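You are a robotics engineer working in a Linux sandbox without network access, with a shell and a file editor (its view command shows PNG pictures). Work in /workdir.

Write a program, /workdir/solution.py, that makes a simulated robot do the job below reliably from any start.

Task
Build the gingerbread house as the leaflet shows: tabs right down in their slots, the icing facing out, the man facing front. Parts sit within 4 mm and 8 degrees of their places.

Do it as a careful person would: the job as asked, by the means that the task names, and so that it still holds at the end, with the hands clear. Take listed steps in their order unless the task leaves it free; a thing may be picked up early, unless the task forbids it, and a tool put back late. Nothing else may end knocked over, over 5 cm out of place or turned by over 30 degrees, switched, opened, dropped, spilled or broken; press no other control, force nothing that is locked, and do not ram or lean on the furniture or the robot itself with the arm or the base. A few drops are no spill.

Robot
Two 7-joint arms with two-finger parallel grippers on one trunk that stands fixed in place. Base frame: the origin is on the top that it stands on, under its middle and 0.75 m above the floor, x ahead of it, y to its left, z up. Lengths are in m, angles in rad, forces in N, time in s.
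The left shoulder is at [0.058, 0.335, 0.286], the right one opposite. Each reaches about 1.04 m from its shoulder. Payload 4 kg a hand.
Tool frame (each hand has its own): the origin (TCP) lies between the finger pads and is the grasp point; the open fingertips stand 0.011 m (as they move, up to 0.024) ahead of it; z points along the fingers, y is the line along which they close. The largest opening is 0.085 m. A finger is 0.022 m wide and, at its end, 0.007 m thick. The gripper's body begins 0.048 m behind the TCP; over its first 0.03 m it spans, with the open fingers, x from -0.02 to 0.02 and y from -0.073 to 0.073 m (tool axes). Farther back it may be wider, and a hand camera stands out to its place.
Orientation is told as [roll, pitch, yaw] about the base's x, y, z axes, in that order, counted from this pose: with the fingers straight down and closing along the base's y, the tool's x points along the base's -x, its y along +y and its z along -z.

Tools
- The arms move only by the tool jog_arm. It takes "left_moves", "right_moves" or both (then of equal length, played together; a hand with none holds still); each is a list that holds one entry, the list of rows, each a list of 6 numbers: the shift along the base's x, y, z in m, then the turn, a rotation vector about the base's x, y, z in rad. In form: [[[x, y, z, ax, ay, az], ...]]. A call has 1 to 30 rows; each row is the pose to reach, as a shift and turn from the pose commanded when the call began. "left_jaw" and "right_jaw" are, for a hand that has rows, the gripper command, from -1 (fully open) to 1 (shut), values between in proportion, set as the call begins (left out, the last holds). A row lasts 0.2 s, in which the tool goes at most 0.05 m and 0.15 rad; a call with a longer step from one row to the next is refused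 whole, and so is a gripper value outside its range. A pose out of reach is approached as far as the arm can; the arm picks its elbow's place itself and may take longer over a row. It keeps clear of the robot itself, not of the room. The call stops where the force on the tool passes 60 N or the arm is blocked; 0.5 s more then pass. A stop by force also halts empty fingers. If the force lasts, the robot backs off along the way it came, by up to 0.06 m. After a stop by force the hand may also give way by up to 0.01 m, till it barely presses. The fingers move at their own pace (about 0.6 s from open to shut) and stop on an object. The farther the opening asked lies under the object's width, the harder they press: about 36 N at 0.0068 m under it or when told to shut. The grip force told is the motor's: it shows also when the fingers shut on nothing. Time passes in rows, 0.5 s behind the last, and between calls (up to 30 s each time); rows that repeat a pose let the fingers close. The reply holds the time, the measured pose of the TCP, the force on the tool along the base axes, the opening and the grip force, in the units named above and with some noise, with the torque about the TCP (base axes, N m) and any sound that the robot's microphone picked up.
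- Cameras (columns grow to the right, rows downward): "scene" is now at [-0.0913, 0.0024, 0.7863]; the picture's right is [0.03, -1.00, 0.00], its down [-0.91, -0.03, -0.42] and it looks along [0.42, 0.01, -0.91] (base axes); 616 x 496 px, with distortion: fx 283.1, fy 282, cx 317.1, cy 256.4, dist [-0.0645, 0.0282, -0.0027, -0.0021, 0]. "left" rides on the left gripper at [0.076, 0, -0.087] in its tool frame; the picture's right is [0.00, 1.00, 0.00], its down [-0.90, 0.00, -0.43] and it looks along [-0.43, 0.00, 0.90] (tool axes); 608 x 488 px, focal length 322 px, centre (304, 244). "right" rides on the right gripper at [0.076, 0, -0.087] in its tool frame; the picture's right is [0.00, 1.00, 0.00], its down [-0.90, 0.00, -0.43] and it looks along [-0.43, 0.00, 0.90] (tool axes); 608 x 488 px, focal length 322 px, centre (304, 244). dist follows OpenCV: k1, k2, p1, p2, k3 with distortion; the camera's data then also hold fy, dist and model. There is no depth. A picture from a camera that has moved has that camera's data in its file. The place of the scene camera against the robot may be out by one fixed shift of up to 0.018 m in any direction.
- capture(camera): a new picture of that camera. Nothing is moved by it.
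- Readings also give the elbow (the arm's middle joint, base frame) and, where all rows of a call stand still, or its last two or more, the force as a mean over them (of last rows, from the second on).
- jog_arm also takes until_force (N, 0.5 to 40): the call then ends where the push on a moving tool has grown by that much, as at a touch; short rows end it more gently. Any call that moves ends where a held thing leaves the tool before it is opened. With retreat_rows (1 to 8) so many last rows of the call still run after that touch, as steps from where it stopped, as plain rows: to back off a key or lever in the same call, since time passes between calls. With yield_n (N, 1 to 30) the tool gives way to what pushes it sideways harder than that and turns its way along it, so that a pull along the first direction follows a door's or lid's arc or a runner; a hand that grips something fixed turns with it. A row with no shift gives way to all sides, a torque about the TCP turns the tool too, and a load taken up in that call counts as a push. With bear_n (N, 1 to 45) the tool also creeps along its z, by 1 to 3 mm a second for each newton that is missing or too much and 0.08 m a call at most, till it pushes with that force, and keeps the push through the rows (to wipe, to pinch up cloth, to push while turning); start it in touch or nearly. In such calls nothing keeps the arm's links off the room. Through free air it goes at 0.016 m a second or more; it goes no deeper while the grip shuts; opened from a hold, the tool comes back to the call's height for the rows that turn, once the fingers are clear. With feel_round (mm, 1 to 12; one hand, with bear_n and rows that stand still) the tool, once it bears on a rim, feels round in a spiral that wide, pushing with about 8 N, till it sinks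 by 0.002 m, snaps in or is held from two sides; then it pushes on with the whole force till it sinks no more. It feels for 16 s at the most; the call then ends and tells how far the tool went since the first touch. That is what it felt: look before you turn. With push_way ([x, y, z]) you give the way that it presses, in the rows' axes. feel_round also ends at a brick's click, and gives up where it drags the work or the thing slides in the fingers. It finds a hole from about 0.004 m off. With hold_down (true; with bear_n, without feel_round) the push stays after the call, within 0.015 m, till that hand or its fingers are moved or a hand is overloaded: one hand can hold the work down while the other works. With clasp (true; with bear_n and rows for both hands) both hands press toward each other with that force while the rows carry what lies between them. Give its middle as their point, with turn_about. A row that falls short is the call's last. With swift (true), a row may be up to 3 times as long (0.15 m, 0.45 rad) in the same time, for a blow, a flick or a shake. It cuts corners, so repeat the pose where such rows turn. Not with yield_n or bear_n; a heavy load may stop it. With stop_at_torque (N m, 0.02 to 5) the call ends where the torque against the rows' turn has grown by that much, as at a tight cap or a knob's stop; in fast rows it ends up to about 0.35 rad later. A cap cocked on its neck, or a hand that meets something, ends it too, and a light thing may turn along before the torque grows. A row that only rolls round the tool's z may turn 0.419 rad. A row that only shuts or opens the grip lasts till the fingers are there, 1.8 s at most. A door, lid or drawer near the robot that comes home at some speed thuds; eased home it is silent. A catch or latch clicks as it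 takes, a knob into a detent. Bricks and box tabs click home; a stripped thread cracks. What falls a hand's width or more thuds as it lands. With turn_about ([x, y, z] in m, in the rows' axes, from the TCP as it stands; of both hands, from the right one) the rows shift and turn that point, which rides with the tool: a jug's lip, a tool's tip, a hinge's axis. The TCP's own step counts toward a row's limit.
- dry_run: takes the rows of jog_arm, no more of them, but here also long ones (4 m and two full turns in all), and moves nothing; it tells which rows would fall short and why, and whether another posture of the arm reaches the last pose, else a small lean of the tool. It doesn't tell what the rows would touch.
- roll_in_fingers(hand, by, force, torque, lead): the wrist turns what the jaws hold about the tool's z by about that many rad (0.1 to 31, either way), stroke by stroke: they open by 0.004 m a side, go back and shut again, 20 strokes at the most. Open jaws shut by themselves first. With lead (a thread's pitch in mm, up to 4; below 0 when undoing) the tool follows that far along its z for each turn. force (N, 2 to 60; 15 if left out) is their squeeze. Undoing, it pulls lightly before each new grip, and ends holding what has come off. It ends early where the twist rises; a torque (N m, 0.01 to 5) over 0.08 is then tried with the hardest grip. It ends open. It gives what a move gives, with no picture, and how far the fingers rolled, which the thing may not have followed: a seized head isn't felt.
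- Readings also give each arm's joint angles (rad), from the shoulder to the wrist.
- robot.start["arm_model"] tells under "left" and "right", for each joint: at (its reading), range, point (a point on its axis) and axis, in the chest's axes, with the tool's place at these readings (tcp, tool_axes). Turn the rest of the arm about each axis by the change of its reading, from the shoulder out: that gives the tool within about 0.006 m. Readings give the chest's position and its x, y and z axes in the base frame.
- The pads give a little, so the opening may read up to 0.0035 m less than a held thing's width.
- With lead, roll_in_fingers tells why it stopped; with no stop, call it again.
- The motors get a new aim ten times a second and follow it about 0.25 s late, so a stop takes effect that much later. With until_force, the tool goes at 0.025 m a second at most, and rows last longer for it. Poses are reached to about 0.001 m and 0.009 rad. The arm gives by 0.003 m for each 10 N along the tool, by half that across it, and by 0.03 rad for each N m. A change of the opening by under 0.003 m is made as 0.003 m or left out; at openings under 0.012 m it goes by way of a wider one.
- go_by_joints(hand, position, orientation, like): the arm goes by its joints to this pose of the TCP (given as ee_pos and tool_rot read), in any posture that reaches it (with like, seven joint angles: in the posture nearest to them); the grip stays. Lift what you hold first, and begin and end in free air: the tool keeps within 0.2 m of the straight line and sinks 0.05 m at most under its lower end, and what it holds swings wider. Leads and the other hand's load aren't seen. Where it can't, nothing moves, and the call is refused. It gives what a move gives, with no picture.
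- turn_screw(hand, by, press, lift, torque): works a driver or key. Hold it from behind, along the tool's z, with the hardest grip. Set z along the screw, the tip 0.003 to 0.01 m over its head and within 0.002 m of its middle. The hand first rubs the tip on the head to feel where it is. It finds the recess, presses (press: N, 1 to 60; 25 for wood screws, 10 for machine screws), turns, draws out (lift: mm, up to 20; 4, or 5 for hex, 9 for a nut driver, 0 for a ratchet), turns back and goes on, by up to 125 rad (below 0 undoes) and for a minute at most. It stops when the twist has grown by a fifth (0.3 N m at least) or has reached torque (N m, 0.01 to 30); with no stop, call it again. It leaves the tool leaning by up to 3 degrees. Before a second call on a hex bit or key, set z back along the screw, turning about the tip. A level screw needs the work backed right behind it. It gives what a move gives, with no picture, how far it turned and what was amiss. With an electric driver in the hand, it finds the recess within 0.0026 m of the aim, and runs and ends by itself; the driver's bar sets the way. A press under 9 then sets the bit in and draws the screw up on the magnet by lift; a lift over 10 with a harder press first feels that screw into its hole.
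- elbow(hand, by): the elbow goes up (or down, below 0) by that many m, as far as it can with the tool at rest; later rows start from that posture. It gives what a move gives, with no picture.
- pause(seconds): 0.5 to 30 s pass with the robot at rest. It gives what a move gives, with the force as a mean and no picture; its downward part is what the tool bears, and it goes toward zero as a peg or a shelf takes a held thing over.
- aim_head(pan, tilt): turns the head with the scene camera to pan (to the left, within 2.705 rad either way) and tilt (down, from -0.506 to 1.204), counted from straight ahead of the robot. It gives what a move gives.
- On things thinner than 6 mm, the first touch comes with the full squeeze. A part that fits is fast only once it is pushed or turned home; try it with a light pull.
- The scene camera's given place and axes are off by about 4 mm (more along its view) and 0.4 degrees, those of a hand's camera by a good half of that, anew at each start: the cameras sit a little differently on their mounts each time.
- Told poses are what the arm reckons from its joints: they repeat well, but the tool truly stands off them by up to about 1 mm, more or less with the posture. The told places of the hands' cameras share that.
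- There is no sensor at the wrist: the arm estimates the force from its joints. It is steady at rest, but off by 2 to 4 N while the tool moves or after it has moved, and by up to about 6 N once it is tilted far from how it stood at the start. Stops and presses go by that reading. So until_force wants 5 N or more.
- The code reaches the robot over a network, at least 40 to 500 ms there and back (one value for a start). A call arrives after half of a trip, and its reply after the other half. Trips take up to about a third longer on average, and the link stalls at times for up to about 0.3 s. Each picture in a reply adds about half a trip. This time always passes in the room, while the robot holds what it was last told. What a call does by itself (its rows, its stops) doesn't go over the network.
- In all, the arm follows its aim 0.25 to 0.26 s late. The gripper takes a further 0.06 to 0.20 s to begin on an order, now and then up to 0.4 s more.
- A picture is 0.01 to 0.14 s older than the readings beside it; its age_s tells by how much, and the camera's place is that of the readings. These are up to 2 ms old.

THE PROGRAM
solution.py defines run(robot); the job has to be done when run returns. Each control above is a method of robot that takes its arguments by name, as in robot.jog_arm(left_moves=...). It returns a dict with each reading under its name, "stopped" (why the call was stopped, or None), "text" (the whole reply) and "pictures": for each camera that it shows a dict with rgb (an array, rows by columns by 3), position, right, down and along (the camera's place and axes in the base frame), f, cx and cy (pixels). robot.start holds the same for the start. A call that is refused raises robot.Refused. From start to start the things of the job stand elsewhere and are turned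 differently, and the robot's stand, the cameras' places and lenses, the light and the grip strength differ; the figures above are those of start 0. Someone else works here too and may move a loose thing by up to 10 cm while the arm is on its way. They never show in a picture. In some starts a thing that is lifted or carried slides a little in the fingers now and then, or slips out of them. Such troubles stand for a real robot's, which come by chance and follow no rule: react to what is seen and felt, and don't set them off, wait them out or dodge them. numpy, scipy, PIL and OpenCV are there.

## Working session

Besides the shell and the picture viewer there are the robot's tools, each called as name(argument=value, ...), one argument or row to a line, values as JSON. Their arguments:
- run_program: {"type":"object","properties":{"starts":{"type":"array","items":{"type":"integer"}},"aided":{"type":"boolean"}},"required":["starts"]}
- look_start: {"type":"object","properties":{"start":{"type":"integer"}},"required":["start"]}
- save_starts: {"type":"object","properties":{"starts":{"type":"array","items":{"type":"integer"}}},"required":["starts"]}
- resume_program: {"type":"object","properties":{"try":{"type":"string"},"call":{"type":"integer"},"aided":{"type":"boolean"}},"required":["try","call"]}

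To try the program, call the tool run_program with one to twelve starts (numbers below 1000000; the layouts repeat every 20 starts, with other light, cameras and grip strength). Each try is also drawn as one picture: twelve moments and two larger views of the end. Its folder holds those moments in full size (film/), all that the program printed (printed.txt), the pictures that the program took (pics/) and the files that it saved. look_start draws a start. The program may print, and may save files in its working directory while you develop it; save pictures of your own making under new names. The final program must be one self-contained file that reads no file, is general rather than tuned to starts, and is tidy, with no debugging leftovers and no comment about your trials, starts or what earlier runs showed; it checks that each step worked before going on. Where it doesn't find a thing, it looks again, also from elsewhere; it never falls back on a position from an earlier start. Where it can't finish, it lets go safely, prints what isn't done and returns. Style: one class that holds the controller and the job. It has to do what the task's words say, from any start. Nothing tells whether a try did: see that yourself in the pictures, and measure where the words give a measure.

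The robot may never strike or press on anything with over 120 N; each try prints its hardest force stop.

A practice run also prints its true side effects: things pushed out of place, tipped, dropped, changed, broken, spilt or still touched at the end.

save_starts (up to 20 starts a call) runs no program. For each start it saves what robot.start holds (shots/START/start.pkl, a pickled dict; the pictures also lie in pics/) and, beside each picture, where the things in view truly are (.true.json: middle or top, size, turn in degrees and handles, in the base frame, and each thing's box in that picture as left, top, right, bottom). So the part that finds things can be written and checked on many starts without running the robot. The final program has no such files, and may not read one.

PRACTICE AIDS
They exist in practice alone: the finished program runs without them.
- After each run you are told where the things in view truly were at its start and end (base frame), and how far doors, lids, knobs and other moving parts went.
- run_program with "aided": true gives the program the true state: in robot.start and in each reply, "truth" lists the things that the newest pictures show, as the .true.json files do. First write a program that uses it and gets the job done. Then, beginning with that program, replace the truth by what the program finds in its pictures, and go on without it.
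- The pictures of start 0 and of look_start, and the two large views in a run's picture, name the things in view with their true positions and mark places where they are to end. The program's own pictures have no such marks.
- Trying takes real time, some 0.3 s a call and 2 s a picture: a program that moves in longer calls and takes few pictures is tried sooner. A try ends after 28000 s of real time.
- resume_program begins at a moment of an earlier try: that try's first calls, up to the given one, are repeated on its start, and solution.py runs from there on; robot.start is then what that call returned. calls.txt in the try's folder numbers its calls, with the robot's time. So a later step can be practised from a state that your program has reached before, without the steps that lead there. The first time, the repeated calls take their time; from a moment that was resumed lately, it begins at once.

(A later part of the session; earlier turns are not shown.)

```bash
cd /workdir; sed -n 190,245p src/a_vision.py; sed -n 1,330p src/b_job.py
```

```text
        stripes_end, cap = ((around * 8 + (side * x, 0, 8)) * MM for x in (68.5, 70))
        edges.append(table(stripes_end, side * np.cross(around, X), around, 0 * Y, 0.3, 0, RED))
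        edges.append(rim(cap, np.cross(around, X), around, side * X, PALE))
    core = grid(np.linspace(-68, 68, 35), (-3, 3), (11,))
    probes = [table(core * MM, core * (1, 5, 1) * MM, 0 * Y, RED)]
    for side, inset in product((-1, 1), range(0, 20, 2)):
        ring = around[inset // 2 % 6::6]
        on, beyond = ((ring * 7.5 + (side * x, 0, 8)) * MM for x in (68 - inset, 70 + inset))
        probes.append(table(on, beyond, ring, RED))
    shape.edges, shape.probes = np.vstack(edges), np.vstack(probes)
    return shape


def kit():
    gable = mirrored([(29.6, 0), (29.6, 9.6), (54.5, 9.6), (54.5, 39.5), (73.3, 55), (68.5, 60.5),
                      (61.7, 54.7), (13, 112.7), (13, 126.5), (8.7, 126.5), (8.7, 115)])
    trim = [(48, 13), (48, 61.5), (0, 110), (-48, 61.5), (-48, 13)]
    doorway = [(16, 12)] + arc(0, 39, 16, 0, 180, 8) + [(-16, 12)]
    scallops = [arc(x, z, 12, 180, 360, 5)[:5 if x == 60 else 6]
                for x in range(-60, 61, 24) for z in (23, 45, 67)]
    tiles = [(-60, 67, GREEN), (-12, 67, RED), (36, 67, YELLOW),
             (-36, 45, YELLOW), (12, 45, GREEN), (60, 45, RED),
             (-60, 23, RED), (-12, 23, YELLOW), (36, 23, GREEN)]
    fir = mirrored([(8.7, 0), (8.7, 9.6), (11.3, 9.6), (11.3, 18.3), (25.3, 18.3), (13, 40.5),
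                    (19.5, 40.5), (7.5, 60.5), (12.5, 60.5), (0, 84)])
    garland = [(-19, 21.2), (19, 21.2), (-10, 33.2), (12, 42.4), (-6.5, 52.7), (5.5, 63.4), (0, 73.2)]
    slots = [oblong(0, v, 60.8, 8.8) for v in (-28, 72)]
    slots += [oblong(u, 22, 8.8, 50.8) for u in (-51, 51)]
    slots += [oblong(u, v, 18.8, 8.8) for u, v in ((-92, -68), (92, -68), (-36, -78))]
    slots += [arc(u, 30, 2.7, pieces=40) for u in (-103, 103)]
    border = [[(-105, v), (105, v)] for v in (-95, 95)] + [[(u, -80), (u, 80)] for u in (-120, 120)]
    return {
        "ground": plate(mirrored([(115, -100), (125, -90), (125, 90), (115, 100)]), border,
                        [(u, v, 7, 2, PALE) for u, v in ((12, -46), (16, -63), (12, -80))],
                        slots, thickness=12, step=4.0, inset=13),
        "door gable": plate(gable, [trim, doorway], [(0, 78.5, 7.3, 3, RED)]),
        "window gable": plate(gable, [trim, arc(0, 53.5, 18.7), [(-17, 53.5), (17, 53.5)],
                                      [(0, 36.5), (0, 70.5)]]),
        "roof": plate(oblong(0, 37.3, 149.4, 74.2), scallops,
                      [(x, z, 5.3, 3, colour) for x, z, colour in tiles], thickness=7, step=3.0),
        "wall": plate(mirrored([(24.6, 0), (24.6, 9.6), (44.8, 9.6), (44.8, 61.2)]),
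                      [oblong(0, 34.3, 30, 26), [(-14, 34.3), (14, 34.3)], [(0, 22), (0, 46)]],
                      [(x, 34.3, 5.2, 3, GREEN) for x in (-31, 31)]),
        "fir": iced_on_both_faces(plate(fir, [garland], piping=GREEN, step=1.5)),
        "man": plate(mirrored([(8.7, 0), (8.7, 9.6), (17, 9.6), (17, 17), (10.7, 33),
                               (10.7, 40), (21.5, 40), (21.5, 49)] + arc(0, 63.5, 11.3, -60, 75, 5)),
                     [arc(0, 63.5, 6, 210, 330, 3)],
                     [(0, z, 2.8, 2, RED) for z in (33, 43)], step=1.5),
        "lollipop": lollipop(),
        "candy stick": candy_stick(),
    }


def skeleton(shape):
    """Points spread over the middle plane of a part's bounding box."""
    low, high = shape.low, shape.high


# ---------------------------------------------------------------- the arms

HANDS = ("left", "right")
OTHER = {"left": "right", "right": "left"}
SHOULDERS = {"left": np.array([0.058, 0.335, 0.286]), "right": np.array([0.058, -0.335, 0.286])}
WRIST = np.array([0, 0, -0.31])
PINCH = pose((0, 0, 0.0175))


def posture(hand, tool):
    """A tool pose as its lean from straight down, its heading, its wrist's twist and its reach."""
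    axis = np.cross(-Z, tool[:3, 2])
    lean = unit(axis) * np.arctan2(np.linalg.norm(axis), -tool[2, 2])
    ahead = -(pose(turn=-lean) @ tool)[:3, 0]
    arm = apply(tool, WRIST) - SHOULDERS[hand]
    bearing = np.arctan2(arm[1], arm[0])
    twist = (np.arctan2(ahead[1], ahead[0]) - bearing) % (2 * np.pi) - np.pi
    return Record(lean=lean, heading=bearing + twist + np.pi, twist=twist, reach=np.linalg.norm(arm))


def strain(hand, tool):
    """How awkward a tool pose is for the arm: under 1 it is easy, over 10 it is out of reach."""
    arm = posture(hand, tool)
    return (100 * max(arm.reach - 0.69, 0) + 1000 * max(arm.reach - 0.72, 0.29 - arm.reach, 0)
            + 0.1 * abs(arm.twist) + 20 * max(abs(arm.twist) - 2.6, 0))


def crowding(gap):
    return 0.15 * max(12 - gap / MM, 0) + 2 * max(3 - gap / MM, 0)


def route(hand, *stops, pace=0.045):
    """One tool pose a row through the stops, turning the way that keeps the wrist in its range."""
    rows = []
    for start, end in zip(stops, stops[1:]):
        a, b = posture(hand, start), posture(hand, end)
        angle = np.linalg.norm(b.lean - a.lean + (b.heading - a.heading) * Z)
        count = int(max(np.linalg.norm(end[:3, 3] - start[:3, 3]) / pace, angle / 0.125)) + 1
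        for k in np.arange(1, count + 1) / count:
            rows.append(pose(start[:3, 3] * (1 - k) + end[:3, 3] * k, a.lean * (1 - k) + b.lean * k)
                        @ pose(turn=(a.heading * (1 - k) + b.heading * k) * Z) @ DOWN)
    return rows


def raised(frame, height):
    return pose(height * Z) @ frame


def drawn_back(tool, length):
    return tool @ pose(-length * Z)


def aimed(eye, target, roll=0):
    """The tool pose whose camera stands at the eye and looks at the target, fingers uppermost."""
    along = unit(target - eye)
    down = unit(Z - along * along[2])
    camera = pose(eye)
    camera[:3, :3] = np.array([np.cross(down, along), down, along]).T
    return camera @ turned(Z, roll) @ inverse(MOUNT)


# ---------------------------------------------------------------- the leaflet
# The site's frame starts at the middle of the ground's top: x to the right, y to the back, z up.

TAB = 9.0
BOARD = -12.4 * MM
LYING = turned(X, -90)


def place(x, y, z=-TAB, yaw=0):
    return pose(np.array([x, y, z]) * MM) @ turned(Z, yaw)


def roof_place(side):
    return place(side * 61.7, 22, 54.7 - TAB, side * 90) @ turned(X, -40) @ pose(-3.5 * MM * Y)


STEPS = [
    ("window gable", place(0, 72, yaw=180)), ("door gable", place(0, -28)),
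    ("wall", place(-51, 22, yaw=-90)), ("wall", place(51, 22, yaw=90)),
    ("roof", roof_place(1)), ("roof", roof_place(-1)),
    ("candy stick", place(0, 22, 115 - TAB, 90)),
    ("lollipop", place(103, 30, -10)), ("lollipop", place(-103, 30, -10)),
    ("man", place(-36, -78)), ("fir", place(-92, -68)), ("fir", place(92, -68)),
]


def hold(x, z, width, across=0, under=0.92, firm=3.0):
    """Where the pads pinch a part, its width there, how far under it they close, a firm squeeze."""
    return Record(frame=place(x, 0, z, across), width=width * MM, under=under * MM, firm=firm,
                  edgewise=across != 0)


def edge_hold(x, z, width, across, shared=True):
    """A hold on a lying part's edges; a shared one leaves room for the other hand's usual hold."""
    return Record(frame=place(x, 0, z) @ turned(Y, across), width=width * MM, under=1.2 * MM,
                  firm=2.5, shared=shared)


HOLDS = {
    "door gable": hold(0, 103, 8), "window gable": hold(0, 103, 8), "wall": hold(0, 51, 8),
    "roof": hold(8, 65, 7, firm=3.5), "fir": hold(0, 61, 8, firm=2.5),
    "man": hold(0, 41, 43.2, across=90, firm=2), "lollipop": hold(0, 65, 10, firm=2),
    "candy stick": hold(0, 10, 16, under=2.3),
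}
IN_ITS_HOLE = hold(0, 65, 10, under=0.8, firm=1)
GABLE_EDGES = [edge_hold(0, -2.5, 59.2, 90), edge_hold(0, 125.5, 26, 90, shared=False)]
EDGE_HOLDS = {
    "door gable": GABLE_EDGES, "window gable": GABLE_EDGES,
    "wall": [edge_hold(x, 35.4, 51.6, 0) for x in (-41, 41)]
    + [edge_hold(x, 30.6, 61.2, 0, shared=False) for x in (-15, 0, 15)],
    "roof": [edge_hold(x, 37.3, 74.2, 0, shared=abs(x - 8) > 40) for x in (-58, -42, -15, 10, 35, 58)],
    "fir": [edge_hold(0, 5, 22.6, 90), edge_hold(0, 19, 50.6, 90), edge_hold(0, 41, 39, 90, shared=False)],
    "man": [edge_hold(0, 12, 34, 90), edge_hold(0, 44.5, 43, 90, shared=False),
            edge_hold(0, 63.5, 22.6, 90, shared=False)],
    "lollipop": [edge_hold(0, z, 4.6, 90) for z in (12, 28)]
    + [edge_hold(0, 59.8, 28, turn, shared=False) for turn in (90, 50, 130)],
}
HOLDERS = {"door gable": (84, 10), "window gable": (84, 10), "roof": (174, 10), "wall": (74, 10),
           "fir": (42, 10), "man": (42, 10), "lollipop": (26, 16)}
TWO_FACED = ("fir", "lollipop", "candy stick")
DISC, RIM = 59.8 * MM * Z, 4.5 * MM * Z

# How far a fit may move a part: three shifts, then three turns.
STANDING = np.array([4 * MM, 4 * MM, 0.2 * MM, 1 * DEG, 1 * DEG, 3 * DEG])
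SLIDING = np.array([3 * MM, 0.4 * MM, 3 * MM, 0.4 * DEG, 3 * DEG, 0.4 * DEG])
GLIDING = np.array([3 * MM, 0.1 * MM, 3 * MM, 1e-4, 2 * DEG, 1e-4])
LEANING = np.array([0.3 * MM, 0.3 * MM, 1 * MM, 3 * DEG, 3 * DEG, 4 * DEG])
FREE = np.repeat((3 * MM, 3 * DEG), 3)
STEADY = (1e-5, 1e-5)


class HouseBuilder:
    """Drives the two arms and works through the leaflet."""

    def __init__(self, robot):
        self.robot, self.kit = robot, kit()
        self.tool, self.opening, self.squeeze = {}, {}, {}
        self.mounts = {hand: np.eye(4) for hand in HANDS}
        self.held = dict.fromkeys(HANDS)
        self.ground, self.site = None, None
        self.parts, self.holders = [], []
        self.dice = np.random.default_rng(0)
        self.read(robot.start)
        self.aim = dict(self.tool)

    # ------------------------------------------------------------ moving

    def read(self, reply):
        for hand, part in self.held.items():
            turn = Rotation.from_euler("xyz", reply[hand + "_tool_rot"]).as_rotvec()
            self.tool[hand] = pose(reply[hand + "_ee_pos"], turn) @ DOWN
            self.opening[hand] = reply[hand + "_gripper_width"]
            self.squeeze[hand] = reply[hand + "_grasp_force"]
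            if part:
                part.pose = self.tool[hand] @ part.seat
        return reply

    def move(self, paths, opening=None, touch=None):
        """Plays each hand's tool poses, one a row; the opening is the first hand's. Returns whether they arrived."""
        count = max(map(len, paths.values()))
        for first in range(0, count, 30):
            order, ends = {}, {}
            for hand, path in paths.items():
                some = (path + [path[-1]] * count)[first:min(first + 30, count)]
                order[hand + "_moves"], ends[hand] = [self.rows(hand, some)], some[-1]
            if opening is not None:
                order[next(iter(paths)) + "_jaw"] = float(max(1 - 2 * opening / FULL_OPENING, -1))
            if touch:
                order["until_force"] = touch
            reply = self.read(self.robot.jog_arm(**order))
            arrived = not reply["stopped"] and "out of reach" not in reply["text"]
            for hand, end in ends.items():
                miss = inverse(end) @ self.tool[hand]
                share = 0.3 if arrived else 1
                self.aim[hand] = end @ pose(share * miss[:3, 3], share * rotvec(miss))
            if not arrived:
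                return False
        return True

    def rows(self, hand, path):
        rows, last = [], np.zeros(3)
        for target in path:
            turn = rotvec(target @ inverse(self.aim[hand]))
            other_way = turn - unit(turn) * 2 * np.pi
            last = min(turn, other_way, key=lambda t: np.linalg.norm(t - last))
            rows.append(np.r_[target[:3, 3] - self.aim[hand][:3, 3], last].tolist())
        return rows

    def way(self, hand, *stops, pace=0.045):
        return route(hand, self.aim[hand], *stops, pace=pace)

    def travel(self, paths, opening=None):
        """A move through free air, which has to arrive."""
        if not self.move(paths, opening):
            raise RuntimeError("a move through free air did not arrive")

    def go(self, hand, *stops, pace=0.045, opening=None):
        self.travel({hand: self.way(hand, *stops, pace=pace)}, opening)

    def set_fingers(self, hand, opening, rows=1):
        self.move({hand: [self.aim[hand]] * rows}, opening)

    def feel_down(self, hand, target):
        """Moves the fingers on to a pose till they touch something. Returns how far short they stopped."""
        near = drawn_back(target, 0.028)
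        self.move({hand: self.way(hand, near, pace=0.02) + route(hand, near, target, pace=0.005)}, touch=6)
        return (inverse(self.tool[hand]) @ target)[2, 3]

    def swing(self, hand, target, like):
        angles = Rotation.from_matrix((target @ DOWN)[:3, :3]).as_euler("xyz")
        self.read(self.robot.go_by_joints(hand=hand, position=target[:3, 3].tolist(),
                                          orientation=angles.tolist(), like=like))
        self.aim[hand] = self.tool[hand]

    def at(self, x, y, z):
        return apply(self.site, (x, y, z))

    def upright(self, x, y, z, heading, lean=0):
        """The tool over a point of the site, its camera looking along a heading, leaning to the right."""
        return self.site @ pose((x, y, z), lean * DEG * Y) @ turned(Z, heading) @ DOWN

    def watcher_to(self, part, target):
        """The right hand's way to where its camera watches a part at a pose from the front."""
        x, y, z = apply(inverse(self.site) @ target, part.shape.middle)
        close = part.name == "lollipop"
        for limit in np.arange(0.1 if close else 0.02, -0.07, -0.02):
            back, height = (y - 0.23, 0.17) if close else (min(y - 0.28, -0.22), 0.22)
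            eye = self.at(np.clip(x, -0.1, limit), back, height)
            tool = aimed(eye, self.at(x, y, z * 0.6 + (0 if close else 0.04)), roll=8)
            if posture("right", tool).reach < 0.715:
                break
        return self.way("right", tool)

    def parking(self, hand):
        return self.upright(0.38, 0.12, 0.3, 90) if hand == "left" else self.upright(-0.26, -0.5, 0.25, 80)

    def over(self, start, end, but):
        """The height of the tallest thing, but one, near the straight way between two points."""
        line = np.linspace(start[:2], end[:2], 30)
        top = self.site[2, 3]
        for thing in self.things(but):
            points = apply(thing.pose, skeleton(thing.shape))
            if np.linalg.norm(points[:, None, :2] - line, axis=-1).min() < 0.1:
                top = max(top, points[:, 2].max())
        return top

    def across(self, hand, target):
        """A hand's way up, over whatever stands between, and down to a pose."""
        tool, part = self.aim[hand], self.held[hand]
        load = apply(part.seat, skeleton(part.shape)) if part else [fingertip(0) * Z]
        hanging = max(end[2, 3] - apply(end, load)[:, 2].min() for end in (tool, target))
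        height = self.over(tool[:3, 3], target[:3, 3], part) + hanging + 0.02
        up, down = (raised(end, max(height - end[2, 3], 0)) for end in (tool, target))
        return self.way(hand, up, down, target)

    def park(self, hand):
        if not self.held[hand] and not np.allclose(self.aim[hand], self.parking(hand), atol=0.03):
            self.travel({hand: self.across(hand, self.parking(hand))}, FULL_OPENING)

    def set_out(self, hand, target, opening=None):
        """Sends a hand to a pose, once the other one, if it is empty, is out of its way."""
        self.park(OTHER[hand])
        self.travel({hand: self.across(hand, target)}, opening)

    # ------------------------------------------------------------ seeing

    def things(self, but=None):
        known = [self.ground] + self.holders + self.parts
        return [thing for thing in known if thing and thing.pose is not None and thing is not but]

    def look(self, camera):
        picture = self.robot.capture(camera=camera)["pictures"][camera]
        hand = camera if camera in HANDS else None
        return make_view(picture, hand, self.tool, self.opening, self.mounts.get(hand))

    def find_ground(self):
        """Finds the ground with the head's camera, then closely with the left hand's."""
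        shape = self.kit["ground"]
        self.travel({hand: self.way(hand, raised(tool, max(0.3 - tool[2, 3], 0))) for hand, tool in self.tool.items()})
        anywhere = lattice(grid(np.arange(0.1, 0.9, 0.012), span(0.6, 0.012), (0.018,)),
                           [turned(Z, yaw) @ LYING for yaw in range(0, 180, 9)])
        for pan, tilt in ((0, 1.1), (0.5, 1.0), (-0.5, 1.0), (0, 0.9)):
            self.read(self.robot.aim_head(pan=pan, tilt=tilt))
            views = [self.look("scene")]
            poses = promising(views, shape, anywhere, 0.7)
            if len(poses) == 0:
                continue
            guess = poses[likeness(views, shape, poses).argmax()]
            x, y, _ = guess[:3, 3] - SHOULDERS["left"]
            bearing = float(np.arctan2(y, x))
            self.swing("left", pose(guess[:3, 3] + 0.24 * Z, (bearing + np.pi) * Z) @ DOWN,
                       [-bearing, 0.3, 0, 1.5, 0, 1.3, 0])
            views = [self.look("left")]
            for reach, yaws in ((0.06, np.ravel(span(9, 4.5) + [[0], [90]])), (0.015, span(5, 1))):
                poses = lattice(guess[:3, 3] + grid(span(reach, reach / 10), span(reach, reach / 10), (0,)),
                                [turned(Z, yaw) @ pose(turn=rotvec(guess)) for yaw in yaws])
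                guess = poses[likeness(views, shape, poses).argmax()]
            found = []
            for flip in (0, 180):
                ground = Record(name="ground", shape=shape, pose=guess @ turned(Y, flip))
                fit(views, [ground], [(ground, ground.pose, np.array([5, 2, 5, 5, 30, 5]) * 1e-3)], reach=8)
                found.append(ground)
            self.ground = max(found, key=lambda ground: ground.match)
            if self.ground.match > 0.5:
                self.site = self.ground.pose @ inverse(LYING) @ pose(6 * MM * Z)
                return views
        raise RuntimeError("the ground was not found")

    def follow_ground(self, views):
        """The ground lies loose: keeps track of it and of the places and parts on it."""
        before = self.ground.pose
        fit([Record(**vars(view)) for view in views], self.things(), [(self.ground, before, GLIDING)])
        change = self.ground.pose @ inverse(before)
        self.site = change @ self.site
        for part in self.parts:
            if part.end is not None:
                part.end = change @ part.end
            if part.done:
                part.pose = change @ part.pose

    def tour(self):
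        """Views of the board from all sides, by both hands."""
        views = []
        for left in ((-0.07, 0.05, 0.2, 90, -25), (0.11, 0.04, 0.2, 90, 30), (0.27, -0.06, 0.17, 70, -15)):
            self.set_out("left", self.upright(*left), FULL_OPENING)
            views.append(self.look("left"))
        for left, eye, target in (((0.10, -0.01, 0.2, 10), (-0.04, -0.34, 0.25), (0.18, -0.02, 0.06)),
```

```bash
cd /workdir; sed -n 330,640p src/b_job.py
```

```text
        for left, eye, target in (((0.10, -0.01, 0.2, 10), (-0.04, -0.34, 0.25), (0.18, -0.02, 0.06)),
                                  ((0.0, 0.04, 0.24, 90), (0.0, -0.3, 0.22), (0.0, 0.0, 0.05)),
                                  ((-0.10, 0.02, 0.22, 170), (-0.14, -0.36, 0.27), (-0.17, -0.04, 0.05))):
            self.travel({"left": self.across("left", self.upright(*left)),
                         "right": self.way("right", aimed(self.at(*eye), self.at(*target), roll=8))})
            views += [self.look(hand) for hand in HANDS]
        return views

    def survey(self):
        """Finds the ground, sets both hand cameras right on it, and finds the parts."""
        views = self.find_ground()
        self.swing("right", self.parking("right"), [0.3, 0.5, 0, 1.2, 0, 1.4, -0.7])
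        views += self.tour()
        spread = np.array([3 * MM, 2 * MM, 3 * MM, 1e-3, 0.02, 1e-3])
        for reach in (12, 9, 6, 4):
            for view in views:
                view.camera = view.tool @ self.mounts[view.hand] @ MOUNT
            fit(views, [self.ground], [(self.ground, self.ground.pose, spread)], mounts=self.mounts, reach=reach)
        self.site = self.ground.pose @ inverse(LYING) @ pose(6 * MM * Z)
        for name in HOLDS:
            for _ in range([step for step, _ in STEPS].count(name)):
                part = Record(name=name, shape=self.kit[name], hold=HOLDS[name], pose=None, goal=None,
                              end=None, grip=None, done=False)
                self.parts.append(part)
                if self.search(views, part) and name in HOLDERS:
                    width, height = HOLDERS[name]
                    block = plate(oblong(0, height / 2, width, height), thickness=24)
                    self.holders.append(Record(name="holder", shape=block, pose=part.pose))
                part.origin = part.pose

    def search(self, views, part):
        """Looks in the views for a part that stands on the board (the stick lies)."""
        shape, lying = part.shape, part.name == "candy stick"
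        part.pose = None
        spots = grid(span(0.5, 0.004), np.arange(-0.26, 0.15, 0.004), (BOARD + 0.4 * MM,))
        if lying:
            spots = promising(views, Record(ink=RED, probes=shape.probes[20:50], middle=shape.middle),
                              self.site @ lattice(spots, [np.eye(4)]), 0.15)
            spots = apply(inverse(self.site), spots[:, :3, 3])
        poses = self.site @ lattice(spots, [turned(Z, yaw) for yaw in (range(0, 180, 6) if lying else (0, 90))])
        for other in self.things():
            if other.name != "holder":
                middles = apply(inverse(other.pose), poses[:, :3] @ np.r_[shape.middle, 1])
                poses = poses[distance_to(other.shape, middles) > 0.007]
        poses = promising(views, shape, poses, 0.5 if lying else 0.6)
        if part.name not in TWO_FACED:
            poses = np.concatenate([poses, poses @ turned(Z, 180)])
        scores = likeness(views, shape, poses, slant=0 if lying else 0.3)
        if len(poses) == 0 or scores.max() < (0.095 if lying else 0.13):
            return False
        part.pose = poses[scores.argmax()]
        fit(views, self.things(), [(part, part.pose, STANDING)], wobble=STEADY, reach=4)
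        return True

    def hunt(self, views, part):
        """Looks in the views for a part that may lie, lean or stand anywhere."""
        shape, rough = part.shape, sketch(part.shape, 20)
        part.pose = None
        fresh = [unexplained(view, self.things(), shape.ink) for view in views]
        spots = self.site @ lattice(grid(span(0.5, 0.007), np.arange(-0.26, 0.15, 0.007), (0, 0.02, 0.04)), [np.eye(4)])
        speck = table(grid(*[span(0.006, 0.012)] * 3), 0 * Z, 0 * Z, shape.ink)
        spots = promising(views, Record(ink=shape.ink, middle=0 * Z, probes=speck), spots, 0.5)
        spots = np.unique(apply(inverse(self.site), spots[:, :3, 3]).round(5) * (1, 1, 0), axis=0)
        floor = np.where((np.abs(spots[:, :2]) < self.ground.shape.high[::2]).all(1), 0, BOARD)
        seeds = [place for place in (part.origin, part.end) if place is not None]
        for tilt, first in product((-90, 90, *span(54, 18)), (0, 180)) if len(spots) else ():
            stance = turned(X, tilt) @ pose(-shape.middle)
            lift = -apply(stance, np.insert(shape.outline, 1, 0, axis=1))[:, 2].min() + 4 * MM
            poses = self.site @ lattice(spots + np.outer(floor + lift, Z),
                                        [turned(Z, first + yaw) @ stance for yaw in range(0, 180, 12)])
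            seeds += list(poses[np.argsort(-likeness(fresh, rough, poses, slant=0))[:8 if abs(tilt) == 90 else 2]])
        if seeds:
            self.pin_down(views, part, seeds, 10 * MM)

    def pin_down(self, views, part, seeds, size):
        """Measures a part that is roughly in one of some poses. Its pose is None if it does not show there."""
        fresh = [unexplained(view, self.things(part), part.shape.ink) for view in views]
        poses, _ = climb(fresh, sketch(part.shape, 100), np.array(seeds), size)
        backs = apply(inverse(self.site), poses[:, :3] @ np.r_[part.shape.middle, 1])[:, 1]
        best = poses[np.argsort(backs > 0.15, kind="stable")[:3]]
        flips = [about(part.shape.middle, turned(axis, 180)) for axis in (0 * X, X, Y, Z)]
        poses, scores = climb(fresh, sketch(part.shape, 250), (best[:, None] @ flips).reshape(-1, 4, 4), size / 2)
        guesses = list(poses[scores >= 0.85 * scores[0]][:6]) or [poses[0]]
        self.best_fit(views, part, guesses, guesses[0] @ pose(part.shape.middle), FREE, (5,), wobble=STEADY)
        if not self.shows(part):
            part.pose = None
        elif part.name == "candy stick":
            _, y, z = part.pose[2, :3]
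            part.pose = part.pose @ about(part.shape.middle, turned(X, -np.arctan2(y, z) / DEG))

    # ------------------------------------------------------------ planning a grip

    def clearance(self, tool, opening, but, beside=None):
        """The least gap between a hand and the board, any thing but one, or a hand beside it."""
        points = apply(tool, np.vstack(hand_boxes(opening)))
        gap = points[:, 2].min() - self.site[2, 3] - BOARD + 4 * MM
        for thing in self.things(but):
            if np.linalg.norm(thing.pose[:3, 3] - tool[:3, 3]) < 0.35:
                gap = min(gap, distance_to(thing.shape, apply(inverse(thing.pose), points)).min())
        if beside:
            other = cKDTree(apply(self.tool[beside], np.vstack(hand_boxes(self.opening[beside]))))
            gap = min(gap, other.query(points, distance_upper_bound=0.03)[0].min() - 3 * MM)
        return gap

    def plan(self, part):
        """The grip (the left tool in the part's frame) that is clear and easy at both ends of the way."""
        stick, width = part.name == "candy stick", part.hold.width
        leans = (0,) if stick or part.name == "roof" else span(36, 12)
        options = []
        for side, lean, shift, roll, flip in product(
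                (0, 180), leans, *((span(0.036, 0.012), span(30, 15), (0, 180)) if stick else [(0,)] * 3)):
            grip = (pose(shift * X) @ part.hold.frame @ turned(Y, lean) @ turned(Z, side)
                    @ DOWN @ inverse(PINCH))
            start = part.pose @ about(part.shape.middle, turned(X, roll))
            end = self.site @ part.goal @ turned(Z, flip)
            cost = abs(lean) / 30 + abs(roll) / 20 + abs(shift) / 0.02
            cost += sum(strain("left", tool) for tool in (start @ grip, raised(start @ grip, 0.06), end @ grip))
            options.append(Record(cost=cost, grip=grip, start=start, end=end))
        best = None
        for option in sorted(options, key=lambda option: option.cost):
            if best and option.cost > best.cost:
                break
            option.gaps = (self.clearance(option.start @ option.grip, width + 0.014, part, self.held["right"] and "right"),
                           self.clearance(option.end @ option.grip, width + 0.006, part))
            option.cost += sum(map(crowding, option.gaps))
            if best is None or option.cost < best.cost:
                best = option
        if min(best.gaps) < -4 * MM or best.cost > 60:
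            raise RuntimeError("there is no room for the hand")
        return best

    def plan_by_edges(self, part):
        """The hand and grip to lift a lying part; best is one by which the right hand can offer it."""
        options = []
        for hand, hold, side in product(HANDS, EDGE_HOLDS[part.name], (0, 180)):
            face = turned(X, -90 if part.pose[2, 1] < 0 else 90)
            grip = drawn_back(hold.frame @ face @ turned(Z, side), fingertip(hold.width) - part.shape.high[1])
            tool, offers = part.pose @ grip, hand == "right" and hold.shared
            gap = self.clearance(drawn_back(tool, 2 * MM), min(hold.width + 0.008, FULL_OPENING), part)
            cost = strain(hand, tool) + strain(hand, raised(tool, 0.07)) + crowding(gap + 3 * MM)
            cost += np.linalg.norm(hold.frame[:3, 3] - part.shape.middle) / 0.05 + self.dice.random()
            cost += strain(hand, self.offering(inverse(grip))) * 3 if offers else 6
            options.append(Record(cost=cost, hand=hand, hold=hold, grip=grip, offers=offers, gap=gap))
        best = min(options, key=lambda option: option.cost)
        if best.gap < -4 * MM or best.cost > 40:
            raise RuntimeError("no hand can get at it where it lies")
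        return best

    # ------------------------------------------------------------ a part that has fallen

    def offering(self, seat):
        """The right tool's pose in which a part so seated stands upright in front of the house."""
        tool = self.site @ turned(Z, 55 - np.arctan2(seat[2, 1], seat[2, 0]) / DEG) @ inverse(seat)
        tool[:3, 3] = self.at(-0.03, -0.14, 0.19)
        return tool

    def lift_by_edges(self, part):
        """Lifts a lying part, and offers it to the left hand or else lays it down in a better spot."""
        plan = self.plan_by_edges(part)
        hand, opening = plan.hand, min(plan.hold.width + 0.012, FULL_OPENING)
        self.set_out(hand, drawn_back(part.pose @ plan.grip, 0.08), FULL_OPENING)
        views = [self.look(hand)]
        self.go(hand, drawn_back(part.pose @ plan.grip, 0.04))
        views.append(self.look(hand))
        spread = FREE * (0.5, 0.3, 0.5, 0.5, 1, 0.5)
        self.best_fit(views, part, [part.pose], part.pose @ pose(part.shape.middle), spread, (6, 12), wobble=STEADY)
        if not self.shows(part):
            part.pose = None
            raise RuntimeError("it does not lie where it was seen")
        target, advance = part.pose @ plan.grip, fingertip(plan.hold.width) - fingertip(opening)
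        self.go(hand, drawn_back(target, 0.03), opening=opening)
        reached = self.feel_down(hand, drawn_back(target, -advance - 0.005)) < 0.009
        self.go(hand, drawn_back(self.aim[hand], advance + 0.001))
        if not (reached and self.pinch(hand, plan.hold)):
            self.go(hand, drawn_back(target, 0.06), pace=0.01, opening=opening)
            part.pose = None
            raise RuntimeError("the fingers found no hold on its edges")
        part.seat, part.edges, self.held[hand] = inverse(plan.grip), plan.hold, part
        self.go(hand, drawn_back(target, 0.02), pace=0.005)
        if plan.offers:
            self.offer(part)
        else:
            self.lay_down(hand)

    def offer(self, part):
        """Holds the part upright in the right hand, and measures it there."""
        for _ in range(3):
            self.set_out("right", self.offering(part.seat))
            middle = apply(part.pose, part.shape.middle)
            self.set_out("left", aimed(middle + self.site[:3, :3] @ (0.12, 0.17, 0.13), middle), FULL_OPENING)
            self.pin_down([self.look(hand) for hand in HANDS], part, [part.pose], 4 * MM)
            if part.pose is None:
                break
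            part.seat = inverse(self.tool["right"]) @ part.pose
            if part.pose[2, 2] > np.cos(6 * DEG):
                return
        self.lay_down("right")

    def lay_down(self, hand):
        """Lays the part that a hand holds by its edges in the freest spot that the right hand reaches."""
        part = self.held[hand]
        flat = [turned(Z, heading) @ DOWN @ part.seat for heading in range(0, 360, 30)]
        spots = grid(np.arange(-0.2, 0.15, 0.02), np.arange(-0.16, 0.1, 0.02), (BOARD + part.shape.high[1],))
        poses = self.site @ lattice(spots, [pose(-apply(turn, part.shape.middle)) @ turn for turn in flat])
        points = np.array([apply(place, skeleton(part.shape)) for place in poses])
        room = sum(np.minimum(distance_to(thing.shape, apply(inverse(thing.pose), points)).min(1), 0.025)
                   * (1 if thing.name in ("ground", "holder") else 5) for thing in self.things(part))
        tools = poses[np.argsort(-room)[:60]] @ inverse(part.seat)
        target = min(tools, key=lambda tool: strain(hand, tool)
                     + crowding(self.clearance(raised(tool, 0.015), FULL_OPENING, part)))
        self.set_out(hand, raised(target, 0.04))
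        self.feel_down(hand, raised(target, -0.005))
        self.release(hand, part.edges.width + 0.01, 0.07)

    # ------------------------------------------------------------ taking a part

    def approach(self, part):
        """Brings the left hand over the part and measures where it is now. Returns the plan to take it."""
        stick = part.name == "candy stick"
        for _ in range(6):
            if part.pose is None:
                if self.held["right"]:
                    self.lay_down("right")
                self.hunt(self.tour(), part)
            if part.pose is None:
                raise RuntimeError("it is nowhere to be seen")
            if self.in_its_hole(part):
                raise RuntimeError("it already stands in its hole")
            if abs(part.pose[2, 1]) > 0.5 and not stick:
                self.lift_by_edges(part)
                continue
            plan = self.plan(part)
            self.set_out("left", drawn_back(plan.start @ plan.grip, 0.055), part.hold.width + 0.01)
            views, expected = [self.look("left")], apply(part.pose, part.shape.middle)
            if stick and part.pose[2, 3] < self.site[2, 3] + BOARD * 0.7:
                self.search(views, part)
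            else:
                spread = STANDING * (0.5, 1, 1, 0.5, 0.5, 0.7)
                self.best_fit(views, part, [part.pose], part.pose, spread, (6, 14), wobble=STEADY)
                if not self.shows(part):
                    part.pose = None
            if part.pose is not None and np.linalg.norm(apply(part.pose, part.shape.middle) - expected) < 0.012:
                if self.held["right"]:
                    part.seat = inverse(self.tool["right"]) @ part.pose
                again = self.plan(part)
                if np.linalg.norm(rotvec(inverse(self.aim["left"]) @ again.start @ again.grip)) > 0.15:
                    self.set_out("left", drawn_back(again.start @ again.grip, 0.055))
                return again
        raise RuntimeError("it does not stay where it was seen")

    def pinch(self, hand, hold):
        """Closes the fingers on a part. Returns whether they hold it.

        More than a millimetre under its width they would dent it. So slight a pinch turns out
        now firm and now feeble, and a feeble one is made again.
        """
        width = hold.width
        for enough in hold.firm * np.geomspace(1, 0.35, 14):
            self.set_fingers(hand, width - hold.under, rows=2)
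            if self.squeeze[hand] > enough:
                return True
            width = min(width, self.opening[hand] + (0.25 + 0.1 * self.squeeze[hand]) * MM)
            if width < 0.7 * hold.width or width < hold.width - 5 * MM:
                break
            self.set_fingers(hand, hold.width + 0.004)
        return False

    def take(self, part):
        plan = self.approach(part)
        for shift in (0, 0.02, -0.02, 0.04) if part.name == "candy stick" else (0, 0):
            grip = pose(shift * X) @ plan.grip
            if self.feel_down("left", plan.start @ grip) < 2 * MM:
                break
            self.go("left", drawn_back(plan.start @ grip, 0.028))
        else:
            raise RuntimeError("the fingers met something on the way down")
        if not self.pinch("left", part.hold):
            self.release("left", part.hold.width + 0.01, 0.06)
            raise RuntimeError("the fingers found no hold on it")
        if self.held["right"]:
            self.release("right", part.edges.width + 0.012, 0.06)
        part.seat = self.between_pads(inverse(self.tool["left"]) @ plan.start, inverse(grip))
        part.end, part.done, self.held["left"] = plan.end, False, part
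        self.go("left", raised(self.aim["left"], 0.02), pace=0.008)
        self.park("right")

    @staticmethod
    def between_pads(seat, meant):
        """A part's pose in the hand, laid flat between the pads as the grip meant it to lie."""
        slide = PINCH[:3, 3]
        change = seat @ inverse(meant)
        shift = (apply(change, slide) - slide) * (1, 0, 1)
        return pose(slide + shift, rotvec(change) * Y) @ pose(-slide) @ meant

    def release(self, hand, opening, retreat):
        """Opens the fingers and draws them back, slowly at first."""
        self.held[hand] = None
        self.set_fingers(hand, opening)
        clear, away = (drawn_back(self.aim[hand], length) for length in (retreat - 0.035, retreat))
        self.travel({hand: self.way(hand, clear, pace=0.008) + route(hand, clear, away)})

    def let_go(self, part):
        """Lets go of a part in its place; a lollipop first comes to rest between the loosened fingers."""
        if part.name == "lollipop":
            self.set_fingers("left", part.hold.width + 0.0028, rows=6)
        widths = part.hold.width + np.array([0.014, 0.009, 0.005])
        roomy = [width for width in widths if self.clearance(self.aim["left"], width, part) > 3 * MM]
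        self.release("left", max(roomy, default=widths[-1]), 0.06 + 0.02 * part.hold.edgewise)

    # ------------------------------------------------------------ measuring a part
```

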